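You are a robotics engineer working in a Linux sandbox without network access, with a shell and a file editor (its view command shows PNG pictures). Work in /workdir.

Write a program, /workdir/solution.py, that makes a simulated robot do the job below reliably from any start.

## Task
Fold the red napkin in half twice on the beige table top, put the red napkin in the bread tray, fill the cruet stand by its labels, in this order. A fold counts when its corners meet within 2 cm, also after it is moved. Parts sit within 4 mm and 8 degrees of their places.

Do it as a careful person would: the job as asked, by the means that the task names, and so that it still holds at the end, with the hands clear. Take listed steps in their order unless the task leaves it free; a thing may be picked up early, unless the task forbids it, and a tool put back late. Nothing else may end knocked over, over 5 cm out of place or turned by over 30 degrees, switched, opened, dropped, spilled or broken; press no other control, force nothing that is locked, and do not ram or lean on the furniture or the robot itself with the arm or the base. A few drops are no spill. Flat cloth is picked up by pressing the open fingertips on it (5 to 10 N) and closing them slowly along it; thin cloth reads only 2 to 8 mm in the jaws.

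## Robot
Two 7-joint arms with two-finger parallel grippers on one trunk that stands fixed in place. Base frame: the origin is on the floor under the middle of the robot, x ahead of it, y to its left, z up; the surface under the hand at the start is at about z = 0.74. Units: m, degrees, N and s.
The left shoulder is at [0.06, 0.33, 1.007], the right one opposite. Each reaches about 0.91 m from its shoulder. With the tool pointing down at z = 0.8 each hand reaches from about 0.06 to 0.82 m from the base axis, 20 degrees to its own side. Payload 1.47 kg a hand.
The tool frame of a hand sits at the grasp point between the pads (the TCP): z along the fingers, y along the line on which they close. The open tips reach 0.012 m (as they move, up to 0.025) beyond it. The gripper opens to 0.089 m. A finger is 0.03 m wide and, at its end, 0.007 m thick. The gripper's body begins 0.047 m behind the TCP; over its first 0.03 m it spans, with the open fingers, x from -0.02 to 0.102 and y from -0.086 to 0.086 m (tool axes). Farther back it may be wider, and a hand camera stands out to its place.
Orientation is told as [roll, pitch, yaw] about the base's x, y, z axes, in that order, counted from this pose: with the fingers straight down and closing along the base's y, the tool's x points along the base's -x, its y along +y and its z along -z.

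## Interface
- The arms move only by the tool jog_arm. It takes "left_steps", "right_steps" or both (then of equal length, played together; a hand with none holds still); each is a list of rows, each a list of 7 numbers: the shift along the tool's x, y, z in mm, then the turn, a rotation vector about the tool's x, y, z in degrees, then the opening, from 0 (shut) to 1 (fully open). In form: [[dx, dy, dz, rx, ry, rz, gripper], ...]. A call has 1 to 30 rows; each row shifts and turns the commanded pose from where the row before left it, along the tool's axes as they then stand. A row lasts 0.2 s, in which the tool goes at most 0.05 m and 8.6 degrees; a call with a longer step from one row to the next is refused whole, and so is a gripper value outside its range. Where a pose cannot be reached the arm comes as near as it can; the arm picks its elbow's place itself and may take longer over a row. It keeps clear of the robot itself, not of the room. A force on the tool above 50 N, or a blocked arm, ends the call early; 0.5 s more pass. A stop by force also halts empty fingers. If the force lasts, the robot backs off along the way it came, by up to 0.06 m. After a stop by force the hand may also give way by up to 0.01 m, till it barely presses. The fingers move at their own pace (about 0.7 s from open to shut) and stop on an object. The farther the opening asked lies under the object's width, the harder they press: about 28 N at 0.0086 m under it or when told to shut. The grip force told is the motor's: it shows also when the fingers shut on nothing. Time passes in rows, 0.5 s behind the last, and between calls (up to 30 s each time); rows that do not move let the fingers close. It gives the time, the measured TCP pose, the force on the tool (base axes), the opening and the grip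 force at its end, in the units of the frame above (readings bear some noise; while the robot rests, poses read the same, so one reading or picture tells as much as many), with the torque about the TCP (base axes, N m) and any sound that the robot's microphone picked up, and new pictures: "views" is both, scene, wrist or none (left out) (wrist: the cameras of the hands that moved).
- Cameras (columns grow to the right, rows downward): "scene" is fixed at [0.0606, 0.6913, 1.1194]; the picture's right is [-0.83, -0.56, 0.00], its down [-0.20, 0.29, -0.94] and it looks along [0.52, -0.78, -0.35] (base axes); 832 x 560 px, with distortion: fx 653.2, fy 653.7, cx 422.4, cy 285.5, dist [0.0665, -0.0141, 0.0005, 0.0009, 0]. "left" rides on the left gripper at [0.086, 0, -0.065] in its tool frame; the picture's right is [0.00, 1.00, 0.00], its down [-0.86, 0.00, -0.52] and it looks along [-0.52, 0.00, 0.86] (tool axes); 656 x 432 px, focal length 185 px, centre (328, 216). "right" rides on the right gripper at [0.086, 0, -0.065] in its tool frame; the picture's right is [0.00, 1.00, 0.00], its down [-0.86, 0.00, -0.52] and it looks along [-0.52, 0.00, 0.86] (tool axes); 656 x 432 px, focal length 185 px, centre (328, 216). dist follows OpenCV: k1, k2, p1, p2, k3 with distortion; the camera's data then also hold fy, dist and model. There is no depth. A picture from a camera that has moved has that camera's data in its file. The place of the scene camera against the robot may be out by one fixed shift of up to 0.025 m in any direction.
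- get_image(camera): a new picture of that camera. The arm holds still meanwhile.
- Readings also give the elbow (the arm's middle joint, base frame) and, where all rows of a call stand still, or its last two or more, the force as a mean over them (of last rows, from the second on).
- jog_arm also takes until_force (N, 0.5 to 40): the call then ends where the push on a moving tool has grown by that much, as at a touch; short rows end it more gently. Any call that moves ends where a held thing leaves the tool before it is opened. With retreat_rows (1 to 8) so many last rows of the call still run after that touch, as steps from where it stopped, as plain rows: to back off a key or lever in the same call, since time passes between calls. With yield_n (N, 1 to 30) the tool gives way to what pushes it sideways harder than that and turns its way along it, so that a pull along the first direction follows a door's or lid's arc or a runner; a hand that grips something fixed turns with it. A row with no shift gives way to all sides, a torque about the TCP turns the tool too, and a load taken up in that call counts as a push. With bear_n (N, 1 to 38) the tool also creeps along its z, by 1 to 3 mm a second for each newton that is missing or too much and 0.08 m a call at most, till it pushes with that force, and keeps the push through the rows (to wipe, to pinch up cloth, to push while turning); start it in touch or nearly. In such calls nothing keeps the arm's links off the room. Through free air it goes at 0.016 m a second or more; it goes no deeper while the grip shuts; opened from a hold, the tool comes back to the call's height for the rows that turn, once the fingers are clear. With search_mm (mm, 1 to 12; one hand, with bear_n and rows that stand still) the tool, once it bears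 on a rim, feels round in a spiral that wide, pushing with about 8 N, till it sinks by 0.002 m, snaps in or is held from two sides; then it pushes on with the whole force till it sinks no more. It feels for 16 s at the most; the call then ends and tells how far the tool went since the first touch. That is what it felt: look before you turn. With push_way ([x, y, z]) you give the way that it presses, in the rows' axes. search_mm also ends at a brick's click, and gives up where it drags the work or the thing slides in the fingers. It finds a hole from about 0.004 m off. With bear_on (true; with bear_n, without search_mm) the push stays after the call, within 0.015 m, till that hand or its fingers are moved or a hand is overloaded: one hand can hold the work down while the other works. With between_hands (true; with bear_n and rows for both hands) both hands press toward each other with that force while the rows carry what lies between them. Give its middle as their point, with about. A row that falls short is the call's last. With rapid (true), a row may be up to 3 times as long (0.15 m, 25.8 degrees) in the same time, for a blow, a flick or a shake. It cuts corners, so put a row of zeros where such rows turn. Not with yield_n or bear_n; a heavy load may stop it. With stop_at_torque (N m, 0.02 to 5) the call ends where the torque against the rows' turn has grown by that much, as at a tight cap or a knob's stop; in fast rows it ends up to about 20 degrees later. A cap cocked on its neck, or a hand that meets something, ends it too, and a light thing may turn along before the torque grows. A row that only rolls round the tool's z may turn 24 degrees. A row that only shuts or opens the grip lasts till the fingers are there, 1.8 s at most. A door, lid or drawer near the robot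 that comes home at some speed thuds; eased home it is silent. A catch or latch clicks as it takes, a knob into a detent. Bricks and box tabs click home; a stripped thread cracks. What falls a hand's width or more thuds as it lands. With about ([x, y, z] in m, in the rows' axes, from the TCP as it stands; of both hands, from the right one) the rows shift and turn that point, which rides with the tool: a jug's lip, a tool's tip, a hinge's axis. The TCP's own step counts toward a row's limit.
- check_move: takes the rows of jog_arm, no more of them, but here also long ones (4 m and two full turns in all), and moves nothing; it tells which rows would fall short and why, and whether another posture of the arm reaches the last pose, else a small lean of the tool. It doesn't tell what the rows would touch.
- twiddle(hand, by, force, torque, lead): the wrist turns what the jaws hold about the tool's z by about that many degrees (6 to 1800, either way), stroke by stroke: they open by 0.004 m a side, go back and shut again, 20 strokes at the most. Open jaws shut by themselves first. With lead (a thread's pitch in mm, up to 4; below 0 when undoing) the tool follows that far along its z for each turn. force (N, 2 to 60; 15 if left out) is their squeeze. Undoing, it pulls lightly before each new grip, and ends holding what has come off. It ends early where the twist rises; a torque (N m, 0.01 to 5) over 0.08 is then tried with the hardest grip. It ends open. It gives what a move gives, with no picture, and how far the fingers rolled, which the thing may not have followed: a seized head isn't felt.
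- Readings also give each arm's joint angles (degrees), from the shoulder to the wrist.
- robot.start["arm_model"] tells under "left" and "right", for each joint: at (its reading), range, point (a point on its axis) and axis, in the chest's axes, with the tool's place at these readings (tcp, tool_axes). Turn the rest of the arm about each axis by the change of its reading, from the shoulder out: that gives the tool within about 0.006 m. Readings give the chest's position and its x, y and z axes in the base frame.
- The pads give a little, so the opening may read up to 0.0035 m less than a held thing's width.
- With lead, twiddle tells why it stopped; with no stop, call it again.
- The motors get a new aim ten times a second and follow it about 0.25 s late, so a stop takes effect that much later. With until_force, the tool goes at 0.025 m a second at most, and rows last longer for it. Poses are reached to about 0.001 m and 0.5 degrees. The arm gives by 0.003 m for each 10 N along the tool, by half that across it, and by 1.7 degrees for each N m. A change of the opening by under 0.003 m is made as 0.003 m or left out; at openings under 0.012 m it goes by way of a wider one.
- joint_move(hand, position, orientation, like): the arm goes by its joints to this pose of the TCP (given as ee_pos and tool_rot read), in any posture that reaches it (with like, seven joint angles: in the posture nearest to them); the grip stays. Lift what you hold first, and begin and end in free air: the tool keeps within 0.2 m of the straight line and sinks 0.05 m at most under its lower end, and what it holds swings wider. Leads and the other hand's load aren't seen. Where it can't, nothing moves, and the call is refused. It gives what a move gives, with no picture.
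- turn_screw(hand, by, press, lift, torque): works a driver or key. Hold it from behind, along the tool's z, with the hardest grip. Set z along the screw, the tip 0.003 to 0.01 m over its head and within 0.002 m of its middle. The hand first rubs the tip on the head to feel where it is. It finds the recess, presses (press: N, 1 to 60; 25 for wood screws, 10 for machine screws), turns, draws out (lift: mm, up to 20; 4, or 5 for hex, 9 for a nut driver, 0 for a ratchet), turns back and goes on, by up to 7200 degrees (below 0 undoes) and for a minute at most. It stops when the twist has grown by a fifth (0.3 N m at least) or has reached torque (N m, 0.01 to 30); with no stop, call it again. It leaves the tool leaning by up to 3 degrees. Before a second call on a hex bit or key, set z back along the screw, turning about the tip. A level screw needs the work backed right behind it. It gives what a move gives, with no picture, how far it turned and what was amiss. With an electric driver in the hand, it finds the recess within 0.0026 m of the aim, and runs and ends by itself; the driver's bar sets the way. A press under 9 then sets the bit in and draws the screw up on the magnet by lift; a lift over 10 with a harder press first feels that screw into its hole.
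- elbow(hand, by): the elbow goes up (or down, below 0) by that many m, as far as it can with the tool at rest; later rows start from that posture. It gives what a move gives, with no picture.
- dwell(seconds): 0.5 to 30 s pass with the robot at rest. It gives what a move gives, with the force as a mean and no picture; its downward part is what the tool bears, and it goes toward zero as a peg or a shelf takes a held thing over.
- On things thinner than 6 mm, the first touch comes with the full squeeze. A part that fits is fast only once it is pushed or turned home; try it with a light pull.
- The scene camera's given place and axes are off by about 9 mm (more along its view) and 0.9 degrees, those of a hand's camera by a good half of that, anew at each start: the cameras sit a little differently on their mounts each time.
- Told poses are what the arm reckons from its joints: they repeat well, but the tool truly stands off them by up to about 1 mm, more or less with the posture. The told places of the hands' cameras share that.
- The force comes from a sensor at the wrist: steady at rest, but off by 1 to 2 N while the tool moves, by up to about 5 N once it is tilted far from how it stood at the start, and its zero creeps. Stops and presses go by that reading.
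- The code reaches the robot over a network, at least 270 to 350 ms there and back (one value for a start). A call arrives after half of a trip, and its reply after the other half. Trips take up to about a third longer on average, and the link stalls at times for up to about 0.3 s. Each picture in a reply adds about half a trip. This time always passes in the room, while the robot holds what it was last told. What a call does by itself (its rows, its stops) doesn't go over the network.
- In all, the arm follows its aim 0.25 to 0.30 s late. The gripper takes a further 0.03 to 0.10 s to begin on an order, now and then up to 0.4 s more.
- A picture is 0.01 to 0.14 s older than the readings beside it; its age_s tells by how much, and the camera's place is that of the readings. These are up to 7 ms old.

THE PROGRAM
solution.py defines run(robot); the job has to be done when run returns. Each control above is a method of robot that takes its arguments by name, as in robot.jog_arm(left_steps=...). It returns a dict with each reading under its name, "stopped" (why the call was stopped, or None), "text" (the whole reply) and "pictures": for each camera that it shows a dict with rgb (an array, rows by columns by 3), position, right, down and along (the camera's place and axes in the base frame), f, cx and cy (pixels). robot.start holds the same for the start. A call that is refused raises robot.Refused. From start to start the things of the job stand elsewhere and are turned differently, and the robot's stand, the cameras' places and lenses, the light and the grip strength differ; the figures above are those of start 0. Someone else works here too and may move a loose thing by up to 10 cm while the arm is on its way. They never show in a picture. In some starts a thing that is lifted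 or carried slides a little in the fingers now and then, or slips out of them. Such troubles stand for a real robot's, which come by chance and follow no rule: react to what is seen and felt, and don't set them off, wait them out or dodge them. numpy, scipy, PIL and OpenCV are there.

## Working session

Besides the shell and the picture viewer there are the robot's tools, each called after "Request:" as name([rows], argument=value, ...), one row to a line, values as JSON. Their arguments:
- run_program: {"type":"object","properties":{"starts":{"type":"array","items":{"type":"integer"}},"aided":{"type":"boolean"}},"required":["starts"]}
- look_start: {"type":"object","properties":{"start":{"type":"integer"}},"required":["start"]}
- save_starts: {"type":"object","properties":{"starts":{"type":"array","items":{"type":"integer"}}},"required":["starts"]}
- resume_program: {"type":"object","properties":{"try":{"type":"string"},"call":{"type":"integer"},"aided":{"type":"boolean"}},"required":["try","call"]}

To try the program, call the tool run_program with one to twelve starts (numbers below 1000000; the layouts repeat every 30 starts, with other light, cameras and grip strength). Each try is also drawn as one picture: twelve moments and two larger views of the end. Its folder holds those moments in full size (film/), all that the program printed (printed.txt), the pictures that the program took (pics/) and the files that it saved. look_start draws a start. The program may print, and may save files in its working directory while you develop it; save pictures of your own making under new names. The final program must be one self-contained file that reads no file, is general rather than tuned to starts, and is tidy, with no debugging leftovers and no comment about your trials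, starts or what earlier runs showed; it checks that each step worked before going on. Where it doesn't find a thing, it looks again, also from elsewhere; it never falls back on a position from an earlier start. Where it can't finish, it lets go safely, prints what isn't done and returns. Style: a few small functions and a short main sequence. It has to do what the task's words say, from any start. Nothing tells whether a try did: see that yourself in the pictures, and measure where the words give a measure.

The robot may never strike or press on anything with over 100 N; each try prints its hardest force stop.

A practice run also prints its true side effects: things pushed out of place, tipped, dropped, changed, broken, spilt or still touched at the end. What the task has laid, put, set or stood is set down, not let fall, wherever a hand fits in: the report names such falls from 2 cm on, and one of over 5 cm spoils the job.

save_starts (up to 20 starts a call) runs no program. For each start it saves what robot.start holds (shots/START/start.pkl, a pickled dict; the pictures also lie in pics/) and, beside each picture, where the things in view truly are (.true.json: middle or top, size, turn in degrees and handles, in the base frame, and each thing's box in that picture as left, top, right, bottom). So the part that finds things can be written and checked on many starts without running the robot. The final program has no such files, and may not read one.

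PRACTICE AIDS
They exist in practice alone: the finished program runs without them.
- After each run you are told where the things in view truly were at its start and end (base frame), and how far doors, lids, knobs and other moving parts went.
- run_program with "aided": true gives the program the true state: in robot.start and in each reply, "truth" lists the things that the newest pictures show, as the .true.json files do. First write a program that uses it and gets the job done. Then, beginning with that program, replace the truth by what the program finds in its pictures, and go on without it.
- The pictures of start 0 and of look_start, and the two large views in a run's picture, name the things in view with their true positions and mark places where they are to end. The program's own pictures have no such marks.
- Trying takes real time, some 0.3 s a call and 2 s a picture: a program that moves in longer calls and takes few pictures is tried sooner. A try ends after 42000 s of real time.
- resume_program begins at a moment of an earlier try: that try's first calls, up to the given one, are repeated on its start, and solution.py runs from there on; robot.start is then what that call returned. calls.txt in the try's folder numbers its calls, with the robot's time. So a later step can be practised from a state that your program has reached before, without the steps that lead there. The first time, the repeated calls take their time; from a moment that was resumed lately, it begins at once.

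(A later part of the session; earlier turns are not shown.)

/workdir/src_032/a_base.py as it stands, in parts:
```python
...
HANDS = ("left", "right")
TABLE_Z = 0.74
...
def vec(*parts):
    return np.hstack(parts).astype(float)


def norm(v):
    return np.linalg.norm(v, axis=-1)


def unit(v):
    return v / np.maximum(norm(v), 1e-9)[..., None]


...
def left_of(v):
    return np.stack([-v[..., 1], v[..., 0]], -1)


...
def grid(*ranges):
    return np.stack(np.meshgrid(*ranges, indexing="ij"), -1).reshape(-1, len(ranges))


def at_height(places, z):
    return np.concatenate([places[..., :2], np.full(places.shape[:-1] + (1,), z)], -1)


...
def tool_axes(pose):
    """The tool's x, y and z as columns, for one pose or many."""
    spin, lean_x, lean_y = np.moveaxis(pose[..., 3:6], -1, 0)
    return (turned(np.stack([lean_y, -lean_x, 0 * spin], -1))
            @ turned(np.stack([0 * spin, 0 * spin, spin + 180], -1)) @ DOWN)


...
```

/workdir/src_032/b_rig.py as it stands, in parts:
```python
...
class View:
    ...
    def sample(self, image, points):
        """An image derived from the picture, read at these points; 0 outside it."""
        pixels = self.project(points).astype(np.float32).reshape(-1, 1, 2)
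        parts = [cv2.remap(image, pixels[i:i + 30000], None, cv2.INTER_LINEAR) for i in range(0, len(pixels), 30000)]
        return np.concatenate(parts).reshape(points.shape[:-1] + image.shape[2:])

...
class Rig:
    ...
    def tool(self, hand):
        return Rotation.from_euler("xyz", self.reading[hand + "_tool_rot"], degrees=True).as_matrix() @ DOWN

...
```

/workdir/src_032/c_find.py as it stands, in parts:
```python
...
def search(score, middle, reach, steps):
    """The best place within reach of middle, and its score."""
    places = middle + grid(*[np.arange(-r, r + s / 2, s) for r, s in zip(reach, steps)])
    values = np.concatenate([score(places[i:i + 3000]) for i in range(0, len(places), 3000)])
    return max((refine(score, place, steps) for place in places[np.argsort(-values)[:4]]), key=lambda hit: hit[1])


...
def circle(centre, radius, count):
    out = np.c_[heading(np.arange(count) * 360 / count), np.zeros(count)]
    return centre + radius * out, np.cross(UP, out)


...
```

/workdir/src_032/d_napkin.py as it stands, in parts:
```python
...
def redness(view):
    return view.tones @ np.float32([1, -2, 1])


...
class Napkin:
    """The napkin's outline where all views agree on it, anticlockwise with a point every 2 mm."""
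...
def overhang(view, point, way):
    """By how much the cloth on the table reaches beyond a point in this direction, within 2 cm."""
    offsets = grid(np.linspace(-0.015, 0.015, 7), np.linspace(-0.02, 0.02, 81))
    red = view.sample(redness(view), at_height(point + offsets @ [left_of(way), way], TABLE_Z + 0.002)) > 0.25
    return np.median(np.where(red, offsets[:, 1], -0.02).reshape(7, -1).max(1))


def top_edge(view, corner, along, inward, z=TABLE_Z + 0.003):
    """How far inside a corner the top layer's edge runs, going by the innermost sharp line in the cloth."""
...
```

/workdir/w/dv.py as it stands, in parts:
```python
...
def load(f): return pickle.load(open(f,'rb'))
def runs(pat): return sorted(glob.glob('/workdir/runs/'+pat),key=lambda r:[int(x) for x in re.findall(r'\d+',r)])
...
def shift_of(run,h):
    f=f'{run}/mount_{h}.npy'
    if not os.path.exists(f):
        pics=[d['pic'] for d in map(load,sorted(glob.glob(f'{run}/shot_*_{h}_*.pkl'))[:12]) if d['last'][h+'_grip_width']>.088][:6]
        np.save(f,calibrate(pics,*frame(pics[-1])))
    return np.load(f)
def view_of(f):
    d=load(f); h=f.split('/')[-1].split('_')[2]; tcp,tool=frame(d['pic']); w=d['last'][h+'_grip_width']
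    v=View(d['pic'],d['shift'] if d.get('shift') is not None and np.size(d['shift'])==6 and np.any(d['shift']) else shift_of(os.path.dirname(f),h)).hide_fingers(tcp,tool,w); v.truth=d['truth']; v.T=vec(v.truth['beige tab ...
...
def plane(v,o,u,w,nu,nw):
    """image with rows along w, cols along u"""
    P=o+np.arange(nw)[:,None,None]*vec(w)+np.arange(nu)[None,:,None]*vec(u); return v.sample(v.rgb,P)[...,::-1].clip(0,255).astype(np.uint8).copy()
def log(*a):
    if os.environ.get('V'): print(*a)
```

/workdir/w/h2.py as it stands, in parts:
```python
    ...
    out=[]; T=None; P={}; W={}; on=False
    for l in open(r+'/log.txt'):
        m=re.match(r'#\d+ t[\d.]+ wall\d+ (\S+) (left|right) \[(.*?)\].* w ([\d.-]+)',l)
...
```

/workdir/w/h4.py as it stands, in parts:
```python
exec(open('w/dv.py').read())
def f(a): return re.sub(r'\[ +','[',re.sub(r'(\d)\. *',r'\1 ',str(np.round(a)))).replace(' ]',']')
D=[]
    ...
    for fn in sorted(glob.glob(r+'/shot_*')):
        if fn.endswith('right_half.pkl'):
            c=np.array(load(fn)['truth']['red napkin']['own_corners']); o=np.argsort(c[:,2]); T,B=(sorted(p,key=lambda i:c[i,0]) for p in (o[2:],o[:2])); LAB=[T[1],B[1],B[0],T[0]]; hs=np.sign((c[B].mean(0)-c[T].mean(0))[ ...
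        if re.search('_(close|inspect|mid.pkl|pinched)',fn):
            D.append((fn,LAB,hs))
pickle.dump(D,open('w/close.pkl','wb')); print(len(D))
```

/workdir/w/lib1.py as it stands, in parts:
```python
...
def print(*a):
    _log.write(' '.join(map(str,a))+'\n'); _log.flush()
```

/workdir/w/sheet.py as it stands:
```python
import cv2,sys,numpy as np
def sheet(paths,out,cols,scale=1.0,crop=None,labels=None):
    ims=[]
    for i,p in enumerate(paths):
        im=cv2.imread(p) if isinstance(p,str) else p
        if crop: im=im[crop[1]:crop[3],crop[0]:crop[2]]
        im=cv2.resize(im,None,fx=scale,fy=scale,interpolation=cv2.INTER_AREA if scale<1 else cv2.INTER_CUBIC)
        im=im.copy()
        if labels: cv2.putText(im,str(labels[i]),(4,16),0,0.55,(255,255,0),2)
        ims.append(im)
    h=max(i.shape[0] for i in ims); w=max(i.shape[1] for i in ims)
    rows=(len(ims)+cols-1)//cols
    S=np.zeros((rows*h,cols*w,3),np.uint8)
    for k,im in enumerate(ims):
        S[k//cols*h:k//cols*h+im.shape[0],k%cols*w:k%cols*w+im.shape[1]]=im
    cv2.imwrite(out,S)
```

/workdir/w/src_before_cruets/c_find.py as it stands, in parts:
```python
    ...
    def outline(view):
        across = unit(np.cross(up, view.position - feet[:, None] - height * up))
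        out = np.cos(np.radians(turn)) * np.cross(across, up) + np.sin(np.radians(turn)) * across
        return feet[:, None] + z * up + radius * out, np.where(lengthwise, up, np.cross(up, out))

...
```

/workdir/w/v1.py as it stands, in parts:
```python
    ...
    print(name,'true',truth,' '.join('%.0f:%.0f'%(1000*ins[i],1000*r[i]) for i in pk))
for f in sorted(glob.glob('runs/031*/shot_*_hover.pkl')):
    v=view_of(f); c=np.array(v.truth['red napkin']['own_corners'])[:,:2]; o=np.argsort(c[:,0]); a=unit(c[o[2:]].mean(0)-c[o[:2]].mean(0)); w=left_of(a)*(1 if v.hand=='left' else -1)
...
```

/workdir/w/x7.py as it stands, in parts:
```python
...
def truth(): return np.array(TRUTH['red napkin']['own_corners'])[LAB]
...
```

View /workdir/w/a.jpg

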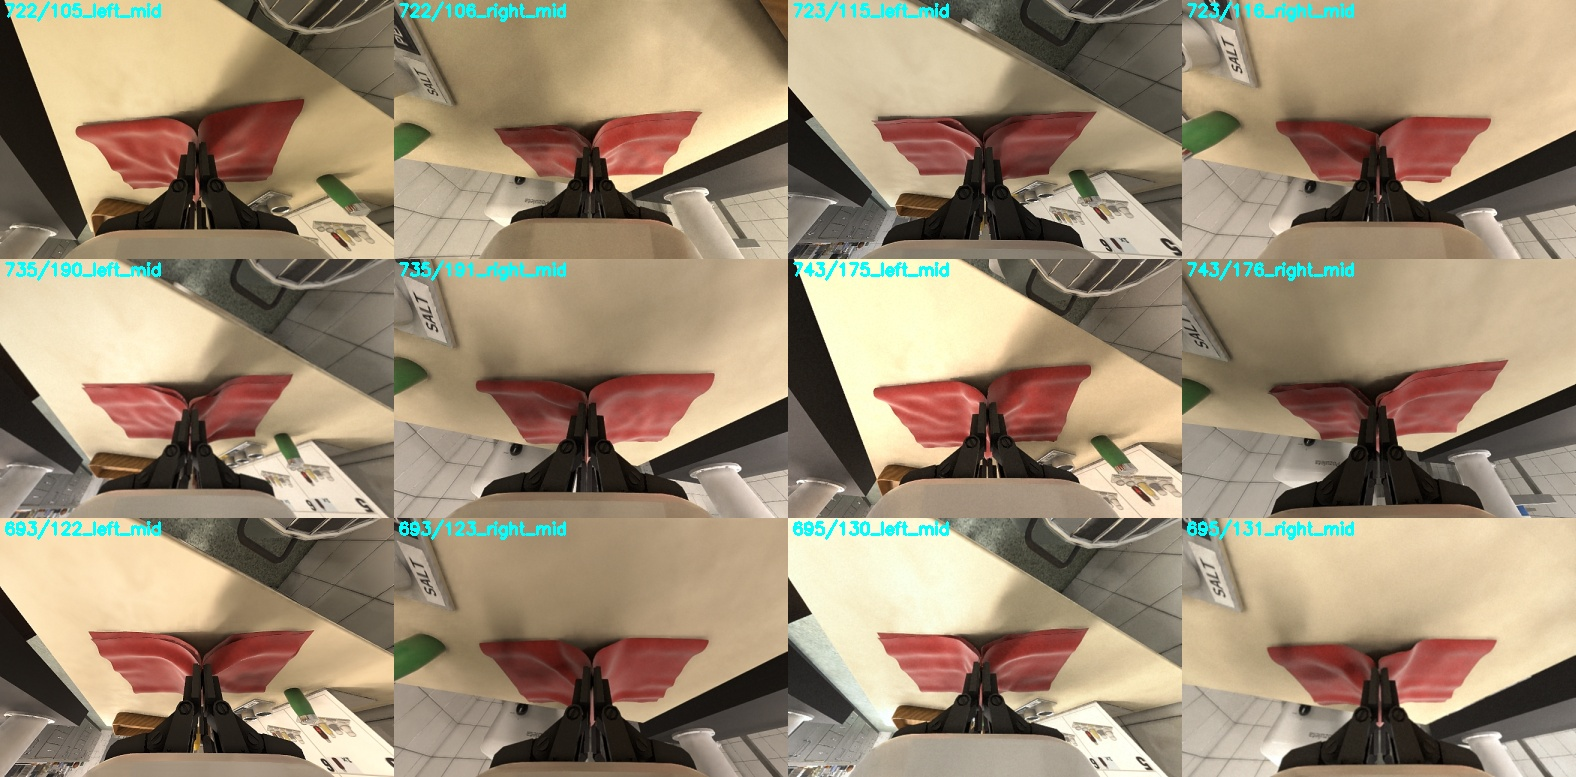

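```bash
cd /workdir; cat > w/h5.py <<'E'
exec(open('w/dv.py').read())
def f(a): return re.sub(r'\[ +','[',re.sub(r'(\d)\. *',r'\1 ',str(np.round(a)))).replace(' ]',']')
E=[]
def lopsided(view,middle,along,hem_way,k):
    offsets=grid(np.arange(-.18,.18,.001),np.arange(0,.13,.001))
    red=view.sample(cv2.erode(redness(view),np.ones((2,2))),at_height(middle+offsets@[along,hem_way],TABLE_Z+.003))>.25
    near,far=(offsets[np.where(red,offsets@(end*k,1),-1).argmax()] for end in (-1,1))
    return vec(-near[0]-far[0],near[1]-far[1])
for fn,LAB,hs in load('w/close.pkl'):
    if not fn.endswith(('left' if hs>0 else 'right')+'_mid.pkl'): continue
    v=view_of(fn); c=np.array(v.truth['red napkin']['own_corners'])[LAB]; P={h:vec(v.last[h+'_ee_pos'][:2]) for h in HANDS}
    hem=unit(P['left']-P['right'])*hs; a=-left_of(hem)*hs; mid=(P['left']+P['right'])/2
    def m(near,far): return vec(-(near+far-2*mid)@a,(near-far)@hem)*1000
    t=m(c[2,:2],c[1,:2]); g=[1000*lopsided(v,mid,a,hem,k)-t for k in (.5,1)]
    print(v.name,'true',f(t),'err',*map(f,g)); E.append(np.hstack(g))
print(np.median(E,0),np.std(E,0))
E
python3 w/h5.py
```

```text
661_109_left_mid true [-1 -6] err [-0 -0] [3 -3]
664_103_left_mid true [3 5] err [-0 -1] [-7 2]
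666_107_left_mid true [18 -20] err [2 -1] [2 -1]
668_110_left_mid true [8 -7] err [2 -2] [2 -2]
669_118_left_mid true [1 1] err [0 -1] [0 -1]
673_181_right_mid true [23 -28] err [2 -2] [2 -2]
680_125_right_mid true [22 -9] err [0 -2] [0 -2]
682_148_left_mid true [3 18] err [5 -4] [5 -4]
683_113_right_mid true [-0 7] err [2 -1] [2 -1]
687_104_left_mid true [13 7] err [7 -6] [7 -6]
690_231_right_mid true [-4 3] err [-1 -2] [-1 -2]
692_114_right_mid true [-16 32] err [4 -1] [4 -1]
692_217_right_mid true [-7 4] err [1 1] [2 0]
693_122_left_mid true [4 -6] err [2 1] [3 -0]
695_130_left_mid true [4 -7] err [-0 -1] [1 -2]
698_139_left_mid true [36 -28] err [-1 -0] [0 -1]
701_115_right_mid true [-23 17] err [15 5] [15 5]
703_125_right_mid true [-6 7] err [-4 -0] [7 -7]
705_157_left_mid true [1 -0] err [-2 -1] [-4 0]
706_226_right_mid true [8 2] err [-4 -2] [-7 0]
713_099_left_mid true [3 4] err [-1 1] [-10 7]
722_106_right_mid true [-6 36] err [2 -1] [3 -2]
723_115_left_mid true [4 -7] err [2 -9] [6 -13]
727_177_left_mid true [27 -7] err [-6 0] [-8 1]
728_235_left_mid true [21 4] err [-6 -3] [-3 -5]
735_190_left_mid true [20 -15] err [-4 -1] [-4 -1]
743_176_right_mid true [3 38] err [6 -5] [-2 -0]
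747_115_right_mid true [3 12] err [1 2] [1 2]
[ 0.713 -0.908  1.538 -1.353] [4.17  2.521 5.161 3.619]
```

```bash
cd /workdir; cat > w/h6.py <<'E'
exec(open('w/dv.py').read())
def f(a): return re.sub(r'\[ +','[',re.sub(r'(\d)\. *',r'\1 ',str(np.round(a)))).replace(' ]',']')
ims=[];lab=[];S=[]
for fn,LAB,hs in load('w/close.pkl'):
    if not re.search('_(close|inspect)',fn): continue
    v=view_of(fn); c=np.array(v.truth['red napkin']['own_corners'])[LAB]
    if norm(c[:,None]-c).max()>.08: continue
    w0=unit(v.tool[:2,0]); ways=np.array([w0,hs*left_of(w0)]); tray=c[:,2].min()>.7435 and c[0,1]<v.T[1]-.0
    z=TABLE_Z+(.008 if tray else .003); middle=c[1:3,:2].mean(0)-.078*ways.sum(0)
    try: n=Napkin([v],middle,z)
    except Failed: print(v.name,'none'); continue
    tips=n.outline[(n.outline@(ways+.35*ways[::-1]).T).argmax(0)]; outer=(tips@ways.T).max(0)@ways
    top=outer-sum(top_edge(v,outer,-al,-out,z)*out for out,al in (ways,ways[::-1]))
    to=(c[:,:2]@ways.T).max(0)@ways
    S.append(dict(fn=fn,c=c,ways=ways,z=z,middle=middle,tray=tray))
    print(v.name[:18],'T' if tray else ' ','top true',f((c[0,:2]-to)@ways.T*1000),'seen',f((top-outer)@ways.T*1000),'outer err',f((outer-to)@ways.T*1000),'area %.2f'%n.area)
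pickle.dump(S,open('w/close2.pkl','wb'))
E
python3 w/h6.py
```

```text
690_257_left_inspe   top true [-2 -16] seen [3 3] outer err [-1 -7] area 0.22
690_284_left_inspe T top true [-61 -25] seen [-6 -13] outer err [-0 -1] area 0.27
692_243_left_inspe   top true [0 0] seen [2 -1] outer err [-5 -2] area 0.22
692_270_left_inspe T top true [-33 -9] seen [-31 2] outer err [0 -4] area 0.25
693_149_left_inspe   top true [-12 -2] seen [-20 2] outer err [0 -3] area 0.22
693_176_left_inspe T top true [-31 -0] seen [-32 2] outer err [0 -2] area 0.23
695_157_left_inspe   top true [-14 0] seen [-14 -0] outer err [-0 -1] area 0.23
695_175_left_inspe T top true [-29 0] seen [-29 0] outer err [-1 -8] area 0.21
698_166_left_inspe   top true [-13 0] seen [-14 0] outer err [-2 -3] area 0.23
698_193_left_inspe T top true [-40 0] seen [-36 -14] outer err [-1 -3] area 0.26
701_141_left_inspe   top true [-8 -32] seen [-7 -32] outer err [-4 -2] area 0.23
703_151_left_inspe   top true [-7 -12] seen [-7 -7] outer err [0 -5] area 0.22
703_178_left_inspe T top true [-73 -12] seen [-33 -4] outer err [1 0] area 0.31
705_184_left_inspe   top true [0 -6] seen [2 -7] outer err [-1 -2] area 0.23
705_202_left_inspe T top true [-27 -0] seen [-19 -0] outer err [-1 -7] area 0.24
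706_252_left_inspe   top true [0 -0] seen [-5 -2] outer err [8 -0] area 0.26
706_279_left_inspe T top true [-20 0] seen [-18 0] outer err [-1 -1] area 0.26
713_126_left_inspe   top true [-0 -0] seen [2 1] outer err [-2 -2] area 0.23
713_144_left_inspe T top true [-15 -1] seen [-18 -1] outer err [-2 -1] area 0.21
722_116_left_close   top true [-1 -31] seen [1 -28] outer err [-7 -2] area 0.24
722_121_left_close   top true [-1 -28] seen [6 -29] outer err [-8 -2] area 0.26
722_126_left_close   top true [-1 -28] seen [-5 -29] outer err [0 -2] area 0.27
722_131_left_close   top true [-2 -27] seen [-1 -27] outer err [1 -2] area 0.27
722_154_left_close T top true [-17 -11] seen [-14 -11] outer err [-3 1] area 0.20
722_159_left_close T top true [-9 -13] seen [-7 -11] outer err [-1 1] area 0.20
723_126_left_close   top true [-18 -9] seen [-18 -10] outer err [0 1] area 0.24
723_131_left_close   top true [-17 -8] seen [-18 -8] outer err [0 -0] area 0.24
723_136_left_close   top true [-15 -8] seen [-15 -8] outer err [1 -0] area 0.24
723_141_left_close   top true [-10 -9] seen [-9 -7] outer err [-0 0] area 0.24
723_164_left_close T top true [-26 -19] seen [-22 1] outer err [-0 -1] area 0.25
723_169_left_close T top true [-25 -16] seen [-19 2] outer err [-3 -0] area 0.25
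723_174_left_close T top true [-25 -16] seen [-18 -16] outer err [-4 -0] area 0.25
723_179_left_close T top true [-12 -8] seen [-5 -7] outer err [-6 -1] area 0.25
727_188_left_close   top true [-14 -7] seen [-10 -6] outer err [-1 -2] area 0.26
727_193_left_close   top true [-11 -8] seen [-8 -6] outer err [-1 -3] area 0.26
727_198_left_close   top true [-11 -5] seen [-4 1] outer err [-5 -2] area 0.24
727_203_left_close   top true [-9 -5] seen [-7 -2] outer err [-3 -2] area 0.20
727_226_left_close T top true [-59 -0] seen [0 -18] outer err [-5 -2] area 0.21
727_231_left_close T top true [-27 -0] seen [-21 -15] outer err [-8 -1] area 0.19
727_236_left_close T top true [-5 0] seen [-10 4] outer err [-7 -1] area 0.17
727_241_left_close T top true [-2 0] seen [4 -17] outer err [-6 30] area 0.15
727_246_left_close T top true [-8 0] seen [6 6] outer err [-6 60] area 0.12
727_263_left_close   top true [-43 -0] seen [0 0] outer err [15 24] area 0.15
727_268_left_close   top true [-32 -0] seen [0 0] outer err [14 22] area 0.15
727_273_left_close   top true [-27 -0] seen [0 0] outer err [10 26] area 0.14
727_278_left_close   top true [-17 -0] seen [-29 0] outer err [11 28] area 0.15
728_246_left_close   top true [-9 -20] seen [-16 -21] outer err [3 -3] area 0.24
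728_251_left_close   top true [-10 -16] seen [-13 -8] outer err [8 -13] area 0.25
728_256_left_close   top true [-10 -15] seen [-13 -6] outer err [9 -13] area 0.26
728_261_left_close   top true [-10 -16] seen [-13 -7] outer err [9 -13] area 0.26
728_284_left_close T top true [-52 -0] seen [-32 4] outer err [-0 -9] area 0.18
728_289_left_close T top true [-45 0] seen [-45 4] outer err [-1 -6] area 0.18
728_294_left_close T top true [-26 0] seen [-29 -12] outer err [-4 17] area 0.17
728_299_left_close T top true [-12 -6] seen [-18 -21] outer err [-5 27] area 0.16
735_201_left_close   top true [-16 -20] seen [-14 -18] outer err [-1 -2] area 0.26
735_206_left_close   top true [-15 -15] seen [-12 -14] outer err [-2 -1] area 0.26
735_211_left_close   top true [-14 -16] seen [-11 -14] outer err [-2 -1] area 0.27
735_234_left_close T top true [-49 -11] seen [-45 -1] outer err [-1 -1] area 0.26
735_239_left_close T top true [-42 -3] seen [-18 1] outer err [-8 0] area 0.24
735_244_left_close T top true [-15 -10] seen [-13 -35] outer err [-8 1] area 0.23
743_186_left_close   top true [0 -38] seen [1 -36] outer err [-4 -0] area 0.26
743_191_left_close   top true [0 -37] seen [3 -36] outer err [-8 -0] area 0.28
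743_196_left_close   top true [0 -35] seen [5 -38] outer err [-11 -1] area 0.29
743_201_left_close   top true [-0 -34] seen [2 -37] outer err [-9 -1] area 0.29
743_224_left_close T top true [-7 -27] seen [0 -26] outer err [-1 -1] area 0.22
743_229_left_close T top true [-6 -27] seen [2 -25] outer err [-2 -2] area 0.23
743_234_left_close T top true [-6 -27] seen [2 -26] outer err [-2 -1] area 0.24
743_239_left_close T top true [-6 -26] seen [2 -26] outer err [-3 -1] area 0.24
743_244_left_close T top true [-6 -22] seen [2 -21] outer err [-2 -2] area 0.25
743_261_left_close   top true [-17 -0] seen [-2 1] outer err [-18 -0] area 0.17
743_266_left_close   top true [-13 0] seen [-1 -1] outer err [-13 -1] area 0.17
743_271_left_close   top true [-5 -0] seen [-3 2] outer err [-6 -1] area 0.15
743_276_left_close   top true [0 0] seen [-0 -40] outer err [-2 46] area 0.14
743_305_left_close T top true [-4 -0] seen [-0 -48] outer err [-5 1] area 0.12
747_125_left_close   top true [-1 -26] seen [6 6] outer err [-4 -7] area 0.27
747_130_left_close   top true [-0 -25] seen [3 -6] outer err [-3 -5] area 0.28
747_135_left_close   top true [-4 -19] seen [-0 -15] outer err [-2 -6] area 0.28
747_140_left_close   top true [-3 -19] seen [1 -16] outer err [-3 -5] area 0.29
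747_163_left_close T top true [-29 -3] seen [-29 -1] outer err [-1 -2] area 0.22
747_168_left_close T top true [-14 -7] seen [-12 -5] outer err [-2 -2] area 0.22
```

```bash
cd /workdir; cat > w/h7.py <<'E'
exec(open('w/dv.py').read())
ims=[];lab=[]
for s in load('w/close2.pkl'):
    v=None
    key=s['fn'].split('start')[1].replace('/shot','')[:7]
    if key not in sys.argv[1].split(','): continue
    v=view_of(s['fn']); w=s['ways']; o=s['middle']+.12*w.sum(0)
    im=plane(v,vec(o,s['z']),vec(-.0005*w[1],0),vec(-.0005*w[0],0),400,400)
    im=np.clip(im*1.5,0,255).astype(np.uint8)
    for c,col in zip(s['c'],((255,255,0),(0,255,0),(0,255,255),(255,0,255))):
        p=v.position+(c-v.position)*(s['z']-v.position[2])/(c[2]-v.position[2]); q=((o-p[:2])@w.T/.0005); cv2.circle(im,(int(q[1]),int(q[0])),3,col,1)
    ims.append(im); lab.append(key)
sheet(ims,'w/a.jpg',4,1,labels=lab)
E
python3 w/h7.py 690_284,695_175,705_202,713_144,723_164,723_179,727_226,728_284,735_234,735_239,735_244,747_125
```

```text
(no output)
```

View /workdir/w/a.jpg

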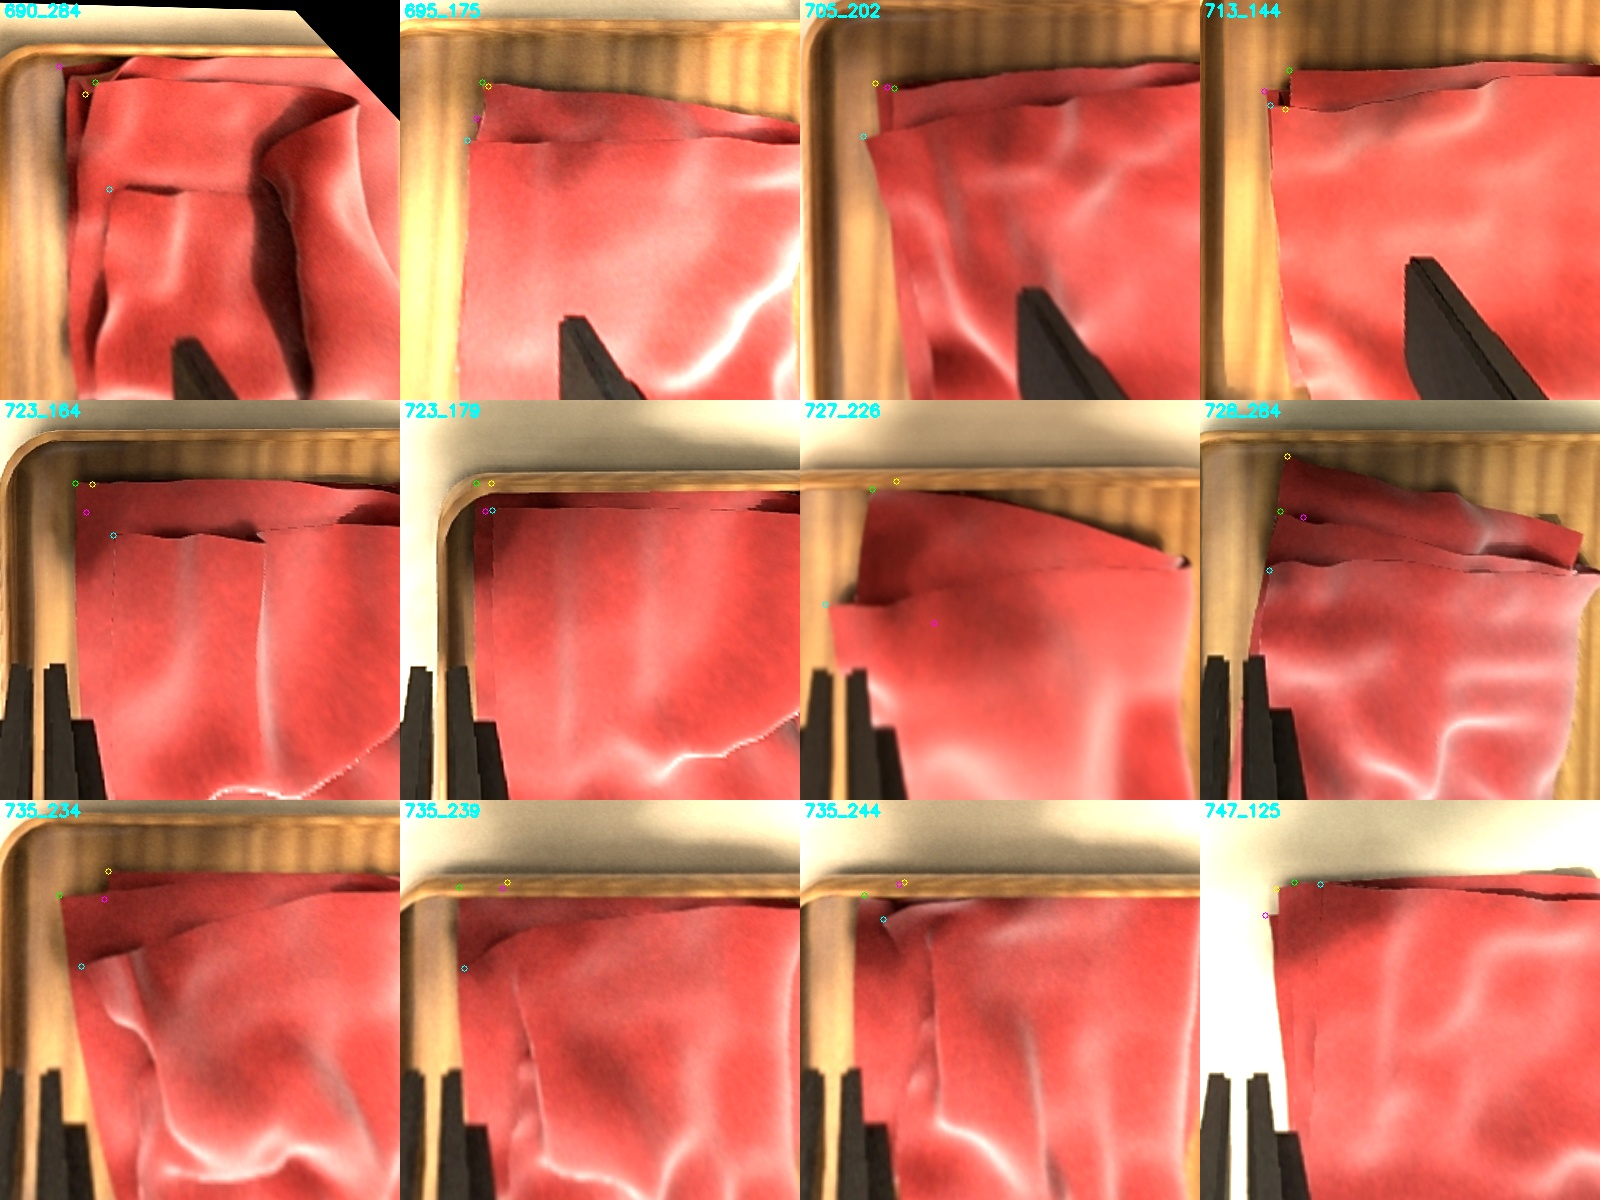

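```bash
cd /workdir; grep -n -A8 "^LANDINGS" src_032/*.py w/x[5-8].py | cut -c1-220 | head -20; python3 w/g9.py hang,layA,layB,layC,layD,layE '032*' | grep lay | sed -E 's/ F1.*fT-fB[^|]*//; s/lay//g' | cut -c1-260; cat w/n9.py
```

```text
w/x6.py:4:LANDINGS=dict(A=[(.21,L0+.03,1,0),(.19,L0,2,0),(.14,L0-.015,2,0),(.085,L0-.055,3,0)]+_end,
w/x6.py-5- B=[(.15,L0+.03,1,0),(.145,L0-.005,2,0),(.133,L0-.02,2,0),(.105,L0-.042,2,0)]+_end,
w/x6.py-6- C=[(.14,L0+.03,1,0),(.137,L0-.025,4,0),(.11,L0-.042,2,0)]+_end)
w/x6.py:7:LANDINGS.update({k:[(.16-a,h,n,-r) for a,h,n,r in _rolled(LANDINGS[b],55)] for k,b in ('DA','EB')})
w/x6.py-8-def spread_mm():
w/x6.py-9-    c=np.array(TRUTH['red napkin']['own_corners']); return 1000*norm(c[:,None]-c).max()
w/x6.py-10-def cycle(rig,sc,facing):
w/x6.py-11-    hem=first_fold(rig,sc,spread(rig,sc,facing))
w/x6.py-12-    if hem is None: return None
w/x6.py-13-    held=pinch_middle(rig,sc,hem,1.9)
w/x6.py-14-    if not held: return hem
w/x6.py-15-    fold,op=second_fold(rig,sc,*held); ways=np.array([op,left_of(op)*np.sign(left_of(op)@hem)])
032/690 R| hang(34) [-4 -24][-3 -5][-32 -9] | D(39) [31 -13][-6 -4][-5 -10] | C(34) [-5 -16][-7 -15][-33 -9] | E(40) [20 -9][8 -13][-16 -5] | A(22) [6 -18][8 -6][-5 -0] | B(30) [-1 -13][-13 -5][-26 2]
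032/692 R| hang(169) [16 111][-102 -6][-11 126] | A(183) [-51 144][-132 32][-64 172] 
032/692 R| hang(31) [16 9][-12 6][-15 7] | E(50) [21 12][-14 9][-28 1] | B(58) [9 3][-30 -6][-48 0] | D(22) [18 7][-4 0][4 2] | A(22) [-14 1][-15 -16][-22 2] | C(35) [9 6][-9 -5][-25 5]
032/693 L| hang(69) [21 -0][-25 -3][-45 -12] | A(26) [-14 1][3 -13][-20 -0] | D(33) [25 3][-6 -7][0 -10] | C(58) [9 -2][-34 -20][-47 -13] | E(60) [35 -1][-8 -12][-22 -19] | B(36) [-12 -1][-32 -18][-23 -6]
032/695 L| hang(33) [10 -2][-10 -9][-17 -12] | E(32) [24 10][-9 5][-7 8] | B(24) [-14 5][-10 -12][-22 -9] | D(30) [23 6][-6 -1][-2 -2] | A(18) [-14 3][-2 -9][-16 -7] | C(26) [-14 6][-9 -9][-25 -7]
032/698 L| hang(36) [0 -2][-1 -10][-14 -27] | D(41) [9 -1][-31 -9][-26 -23] | C(38) [15 3][16 -16][12 -34] | E(29) [6 3][-22 11][-20 -9] | A(41) [-3 -1][25 -19][12 -39] | B(41) [-3 2][11 -21][4 -37]
032/701 R| hang(56) [-8 -15][-30 10][-55 6] | E(100) [25 -33][-45 9][-62 17] | B(66) [-5 -12][-38 -1][-63 18] | D(79) [54 -41][-3 3][-3 14] | A(54) [-11 -26][-6 2][-23 21] | C(69) [-8 -17][-43 -1][-68 13]
032/703 R| hang(32) [1 -19][-8 -3][-25 -2] | E(104) [61 -33][-9 -4][-36 3] | B(29) [-9 -11][1 -5][-26 5] | D(32) [21 -7][-11 0][-1 4] | A(17) [-8 -14][5 -4][-9 2] | C(35) [-7 -9][-11 -5][-35 1]
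032/705 L| hang(24) [6 -8][-12 6][-17 -1] | A(18) [-0 -1][-5 6][-17 -0] | D(16) [8 1][-6 10][-5 -2] | C(32) [17 2][-2 9][-15 1] | E(58) [11 17][-5 19][-47 18] | B(18) [6 -3][1 4][-12 -3]
032/706 R| hang(39) [-7 7][-39 3][-38 -4] | A(18) [-6 3][0 1][-9 -9] | D(19) [8 6][-9 15][-5 1] | C(47) [2 9][-41 -7][-29 -11] | E(49) [1 17][-35 11][-34 -15] | B(43) [8 14][-29 -4][-16 -11]
032/713 L| hang(49) [4 8][-4 -2][-45 0] | D(23) [18 7][-5 6][7 6] | C(75) [16 6][10 -7][-59 8] | E(24) [10 8][3 10][-12 15] | A(26) [-14 10][-4 -2][-24 10] | B(18) [6 11][-4 -0][-9 12]
# dry run of the cloth steps with a kinematic stand-in
__name__='x'; exec(open('w/n6.py').read())
def log(*a): pass
peek=nap=say=log; START=0; TRUTH={}; _t0=time.time(); ROUNDS=1
class Fake(Rig):
    calls=0
    def __init__(s,st):
        s.arms={h:Arm(st,h) for h in HANDS}; s.opening=dict.fromkeys(HANDS,OPEN); s.p={}; s.scene=None; s.bad=[]; s.robot=s; s.w=.05; s.reading=__import__('collections').defaultdict(int)
    def pose(s,h): return s.p[h].copy()
    def rest(s,h): s.p[h]=vec(.141,-.283,1.3,-60,0,0)
    def width(s,h): return s.w
    def travel(s,h,p): s.p[h]=p
    def joints(s,h): return np.zeros(7)
    def look(s,h): return None
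    picture=look
    def move(s,ways,step=.04,**o):
        ways={h:w if isinstance(w,list) else [w] for h,w in ways.items()}
        for pts in itertools.zip_longest(*ways.values(),fillvalue={}):
            a=dict(s.p)
            if 'opening' in pts[0]: s.w=max(pts[0]['opening'],.004)
            for h,p in zip(ways,pts): s.p[h]=waypoint(vec(s.p[h],0),p)[:6]
            for f in (.5,1):
                P={h:a[h]+f*(s.p[h]-a[h]) for h in HANDS}
                for h in ways:
                    arm=s.arms[h]; q,ok=arm.inverse(P[h][None],0); c=arm.clearance(q,.04,furniture(s.scene.table))[0]
                    e=norm(arm.forward(q)[0][0]-P[h][:3]); c2=room_for(*hand_balls(P[h][:3],tool_axes(P[h]),min(s.w,.088)),s.scene.obstacles())
                    if (not ok[0] and (e>.004 or q[0,3]<22)) or c<0 or c2<0: s.bad.append((h[0],(P[h]-vec(s.scene.table,0,0,0,0)).round(2).tolist(),'q',q[0,[3,5,6]].round().tolist(),'e%.0f c%.0f %.0f'%(1e3*e,1e3*c,1e3*c2)))
                    if P[h][2]<.772 and f==1 and o.get('bear_n') and abs(tool_axes(P[h])[2,1])>.08: s.bad.append((h[0],'unlevel',P[h].round(2).tolist()))
                (l,r),(rr,_)=(hand_balls(P[h][:3],tool_axes(P[h]),.04) for h in HANDS); g=(norm(l[:,None]-rr)-r[:,None]-r).min()
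                if g<.02: s.bad.append(('gap',round(float(g),3),P['left'].round(2).tolist(),P['right'].round(2).tolist()))
Real=Napkin
class Shape(Napkin):
    def __init__(s,c,a,b,turn):
        k=c+np.array([(-a,-b),(a,-b),(a,b),(-a,b),(-a,-b)])/2@np.array([heading(turn),heading(turn+90)])
        s.outline=np.concatenate([np.linspace(p,q,int(norm(p-q)/.002),endpoint=False) for p,q in zip(k,k[1:])]); s.area=a*b/SIDE**2
if len(sys.argv)>2: exec(open('w/%s.py'%sys.argv[2]).read())
def Napkin(*a): return AFTER
def free_corners(rig,place,way):
    u=unit(rig.p['left'][:2]-rig.p['right'][:2]); h=.161
    return np.array([place+.14*way+h*u,place+.14*way-h*u])
def overhang(*a): return 0
VAR={}
def find_tray(v,m,r): return m,1
seen=set()
for s in eval(sys.argv[1]):
    th=L[s]; st=load(f'shots/{s}/start.pkl'); rig=Fake(st); rig.sc=sc=rig.scene=mk(th); rig.out=[]; T=sc.table; sc.spread=spread_place(T)
    if tuple(T) in seen and len(sys.argv)<4: continue
    seen.add(tuple(T)); make_room(rig,sc)
    def home(): rig.p=lookouts(rig,spread_place(T))
    def rep(t):
        if rig.bad: print('  ',t,len(rig.bad),*rig.bad[0], '...',*(rig.bad[-1] if len(rig.bad)>1 else ()))
        rig.bad=[]
    print(s,T,(sc.tray[:2]-T).round(2))
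    sq=Shape(spread_place(T),.322,.322,0); ends=norm(sq.corners()[:,None]-sq.outline).argmin(1)
    for side in ():
        ch,inw=hem_spots(sq,*ends[[side,side-3]],1); plan=plan_pinches(rig,sc,ch); home()
        if plan: shake_out(rig,sc,*plan,inw); rig.move({h:dict(to=p) for h,p in lookouts(rig,spread_place(T)).items()}); rep('H%d'%side)
        else: print('   H%d infeasible'%side)
    home(); hem=first_fold(rig,sc,sq); print('   F1','LR'[int(hem[1]<0)]); rep('F1')
    mid=hem_place(T,hem)-.08*hem; half=Shape(mid,.325,.16,FOLD_LINE); AFTER=Shape(T+SECOND_FOLD_AT+.075*heading(25),.15,.155,FOLD_LINE)
    look=lambda *a: half; hem_gaps=lambda *a: vec(0,0); corner_gap=lambda *a: 0
    home(); held=pinch_middle(rig,sc,hem,1); rep('mid')
    fold,op=second_fold(rig,sc,*held); rep('F2')
    ways=np.array([op,left_of(op)*np.sign(left_of(op)@hem)]); rig.move({h:dict(z=.9) for h in HANDS}); rig.rest('right')
    def setc(mid,ways): TRUTH['red napkin']=dict(own_corners=[vec(mid+(.078-b,.078)@ways,.745).tolist() for b in (.025,0,0,.01)])
    def trim(): rig.bad=[b for b in rig.bad if b[1]=='unlevel' or b[0]=='gap' or int(b[-1].split()[1][1:])<0 or int(b[-1].split()[0][1:])>4]
    setc(fold+.08*op,ways); nudges(rig,sc,ways,TABLE_Z,'F2',4); touch(rig,fold+.2*op,TABLE_Z,'t'); rep('nudge')
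    rig.move({'left':dict(to=vec(fold+.03*op,.97,0,0,0),opening=OPEN)}); way=heading(sc.tray[2]-90); slide(rig,fold+.08*op,sc.tray[:2]-.25*way,wrap(bearing(way)-bearing(-op))); rep('slide')
    ways=ways@turned((sc.tray[2]+90-bearing(ways[0]))*UP)[:2,:2].T
    for _ in range(2):
        AFTER=Shape(sc.tray[:2]-.25*way,.155,.15,sc.tray[2]); into_tray(rig,sc,ways); trim(); rep('in')
        setc(sc.tray[:2],ways); nudges(rig,sc,ways,TABLE_Z+.004,'F2',3); trim(); rep('nudgeT')
        AFTER=Shape(sc.tray[:2],.155,.15,sc.tray[2]); out_of_tray(rig,sc,ways); trim(); rep('out')
        setc(sc.tray[:2]-.26*way,ways); nudges(rig,sc,ways,TABLE_Z,'F2',2); rep('nudgeO')
```

```bash
cd /workdir; cat > w/h8.py <<'E'
exec(open('w/dv.py').read())
import ast
def f(a): return re.sub(r'\[ +','[',re.sub(r'(\d)\. *',r'\1 ',str(np.round(a)))).replace(' ]',']')
ims=[];lab=[]
for r in runs('031*')+runs('032*')+runs('033*'):
    fs=sorted(glob.glob(r+'/shot_*')); mids=[l for l in open(r+'/log.txt') if l.startswith('MID')]; k=-1
    for i,fn in enumerate(fs):
        if fn.endswith('right_half.pkl'):
            c=np.array(load(fn)['truth']['red napkin']['own_corners']); o=np.argsort(c[:,2]); T,B=(sorted(p,key=lambda i:c[i,0]) for p in (o[2:],o[:2])); LAB=[T[1],B[1],B[0],T[0]]; hs=np.sign((c[B].mean(0)-c[T].mean(0))[1])
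        if fn.endswith('_hover.pkl') and i+1<len(fs) and 'pinched' in fs[i+1]:
            k+=1; l=mids[k]; P={h:vec(p) for h,p in ast.literal_eval(l[l.index('{'):]).items()}; h='left' if hs>0 else 'right'
            hem=unit(P['left'][:2]-P['right'][:2])*hs; a=-left_of(hem)*hs; R=tool_axes(P[h]); tips=[P[h][:3]+R@vec(x,0,.022) for x in (-.015,.015)]; tip=max(tips,key=lambda t:t[:2]@hem)
            v=view_of(fn); low=overhang(v,tip[:2],hem); te=top_edge(v,tip[:2]+low*hem-.031*a,a,-hem)
            nx=[g for g in fs[i+1:i+6] if 'scene_hang' in g]; w=load(fs[i+1])['last'][h+'_grip_width']; s=''
            if nx and any('_mid' in g for g in fs[i+1:i+4]):
                c=np.array(load(nx[0])['truth']['red napkin']['own_corners'])[LAB]; hp=vec(load(nx[0])['last'][h+'_ee_pos'])
                s='hang dz far %.0f near %.0f  lat far %.0f near %.0f'%(*(1000*(c[[0,3],2]-c[[1,2],2])),*(1000*(c[[0,3],:2]-c[[1,2],:2])@hem))
            print(v.name[:13],'LR'[int(hs<0)],'tip inside lower %.1f, top gap %.1f, on strip %.1f, low corner %.1f'%(1e3*low,1e3*te,1e3*(te-low),1e3*(min(t[2] for t in tips)-tip[2])),'w%.1f'%(w*1e3),s)
E
python3 w/h8.py
```

```text
661_103_left_ L tip inside lower 4.0, top gap 52.8, on strip 48.8, low corner 0.0 w2.8 hang dz far 21 near -8  lat far -10 near -31
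664_097_left_ L tip inside lower 4.0, top gap 51.2, on strip 47.2, low corner 0.0 w3.2 hang dz far 8 near 13  lat far -30 near -2
666_101_left_ L tip inside lower 3.5, top gap 15.6, on strip 12.1, low corner 0.0 w10.1 hang dz far 31 near 29  lat far 60 near 13
668_104_left_ L tip inside lower 4.0, top gap 0.0, on strip -4.0, low corner 0.0 w2.7 hang dz far 1 near -6  lat far -1 near -31
669_112_left_ L tip inside lower 4.0, top gap 13.6, on strip 9.6, low corner 0.0 w2.8 hang dz far 2 near 4  lat far -8 near -20
673_174_right R tip inside lower 3.5, top gap 8.0, on strip 4.5, low corner 0.0 w2.4 hang dz far 3 near -3  lat far -11 near -12
680_118_right R tip inside lower 4.0, top gap -0.4, on strip -4.4, low corner 0.0 w2.3 hang dz far 7 near 2  lat far -18 near -22
682_142_left_ L tip inside lower 4.0, top gap -0.8, on strip -4.8, low corner 0.0 w10.0 hang dz far 27 near 13  lat far 55 near 68
683_106_right R tip inside lower 4.5, top gap 13.2, on strip 8.7, low corner 0.0 w7.0 hang dz far 43 near 27  lat far 70 near 44
687_098_left_ L tip inside lower 4.5, top gap 44.8, on strip 40.3, low corner 0.0 w2.9 hang dz far 2 near 20  lat far -0 near -9
690_224_right R tip inside lower 4.0, top gap 49.2, on strip 45.2, low corner 0.0 w3.2 hang dz far 17 near 5  lat far -24 near -3
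692_107_right R tip inside lower 3.5, top gap -0.8, on strip -4.3, low corner 0.0 w2.0 hang dz far 24 near 25  lat far 110 near 127
692_210_right R tip inside lower 3.5, top gap 42.8, on strip 39.3, low corner 0.0 w2.5 hang dz far 14 near 6  lat far 8 near 2
693_104_left_ L tip inside lower 4.0, top gap 48.0, on strip 44.0, low corner 0.0 w10.0 
693_116_left_ L tip inside lower 3.5, top gap 11.2, on strip 7.7, low corner 0.0 w2.7 hang dz far 23 near 10  lat far 0 near -9
695_124_left_ L tip inside lower 4.0, top gap -0.8, on strip -4.8, low corner 0.0 w2.9 hang dz far 17 near 3  lat far -1 near -3
698_133_left_ L tip inside lower 4.0, top gap 13.2, on strip 9.2, low corner 0.0 w2.4 hang dz far 5 near 12  lat far -2 near -17
701_108_right R tip inside lower 4.5, top gap 51.2, on strip 46.7, low corner 0.0 w2.4 hang dz far 10 near 2  lat far -15 near -3
703_118_right R tip inside lower 4.0, top gap 40.0, on strip 36.0, low corner 0.0 w2.3 hang dz far 11 near 7  lat far -19 near 2
705_151_left_ L tip inside lower 4.0, top gap 7.6, on strip 3.6, low corner 0.0 w2.9 hang dz far 5 near 6  lat far -8 near -7
706_219_right R tip inside lower 4.0, top gap 52.0, on strip 48.0, low corner 0.0 w2.8 hang dz far 6 near 6  lat far 7 near -8
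713_093_left_ L tip inside lower 4.0, top gap 44.0, on strip 40.0, low corner 0.0 w2.1 hang dz far 13 near 19  lat far 8 near 1
722_099_right R tip inside lower 4.0, top gap 5.6, on strip 1.6, low corner 0.0 w3.2 hang dz far 6 near 9  lat far -4 near -21
723_109_left_ L tip inside lower 4.0, top gap 48.8, on strip 44.8, low corner 0.0 w2.9 hang dz far 20 near 2  lat far -14 near -5
725_118_left_ L tip inside lower 4.0, top gap 48.0, on strip 44.0, low corner 0.0 w10.0 
727_171_left_ L tip inside lower 5.5, top gap 21.2, on strip 15.7, low corner 0.0 w1.9 hang dz far 10 near 1  lat far -9 near -24
728_229_left_ L tip inside lower 4.0, top gap 39.6, on strip 35.6, low corner 0.0 w3.5 hang dz far 9 near 19  lat far -5 near -21
731_126_right R tip inside lower 4.5, top gap 8.0, on strip 3.5, low corner 0.0 w10.1 
731_138_right R tip inside lower 3.5, top gap 10.0, on strip 6.5, low corner 0.0 w10.1 
731_225_left_ L tip inside lower 4.0, top gap 12.4, on strip 8.4, low corner 0.0 w10.1 
731_237_left_ L tip inside lower 4.0, top gap 8.4, on strip 4.4, low corner 0.0 w10.1 
733_159_right R tip inside lower 4.0, top gap 39.6, on strip 35.6, low corner 0.0 w9.9 
733_171_right R tip inside lower 4.0, top gap 10.8, on strip 6.8, low corner 0.0 w9.9 
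735_184_left_ L tip inside lower 4.0, top gap 6.8, on strip 2.8, low corner 0.0 w2.4 hang dz far 3 near 0  lat far -25 near -2
743_169_right R tip inside lower 3.5, top gap 40.4, on strip 36.9, low corner 0.0 w2.5 hang dz far -3 near 5  lat far -0 near -17
747_108_right R tip inside lower 4.0, top gap 40.8, on strip 36.8, low corner 0.0 w3.2 hang dz far 6 near 3  lat far -11 near 2
```

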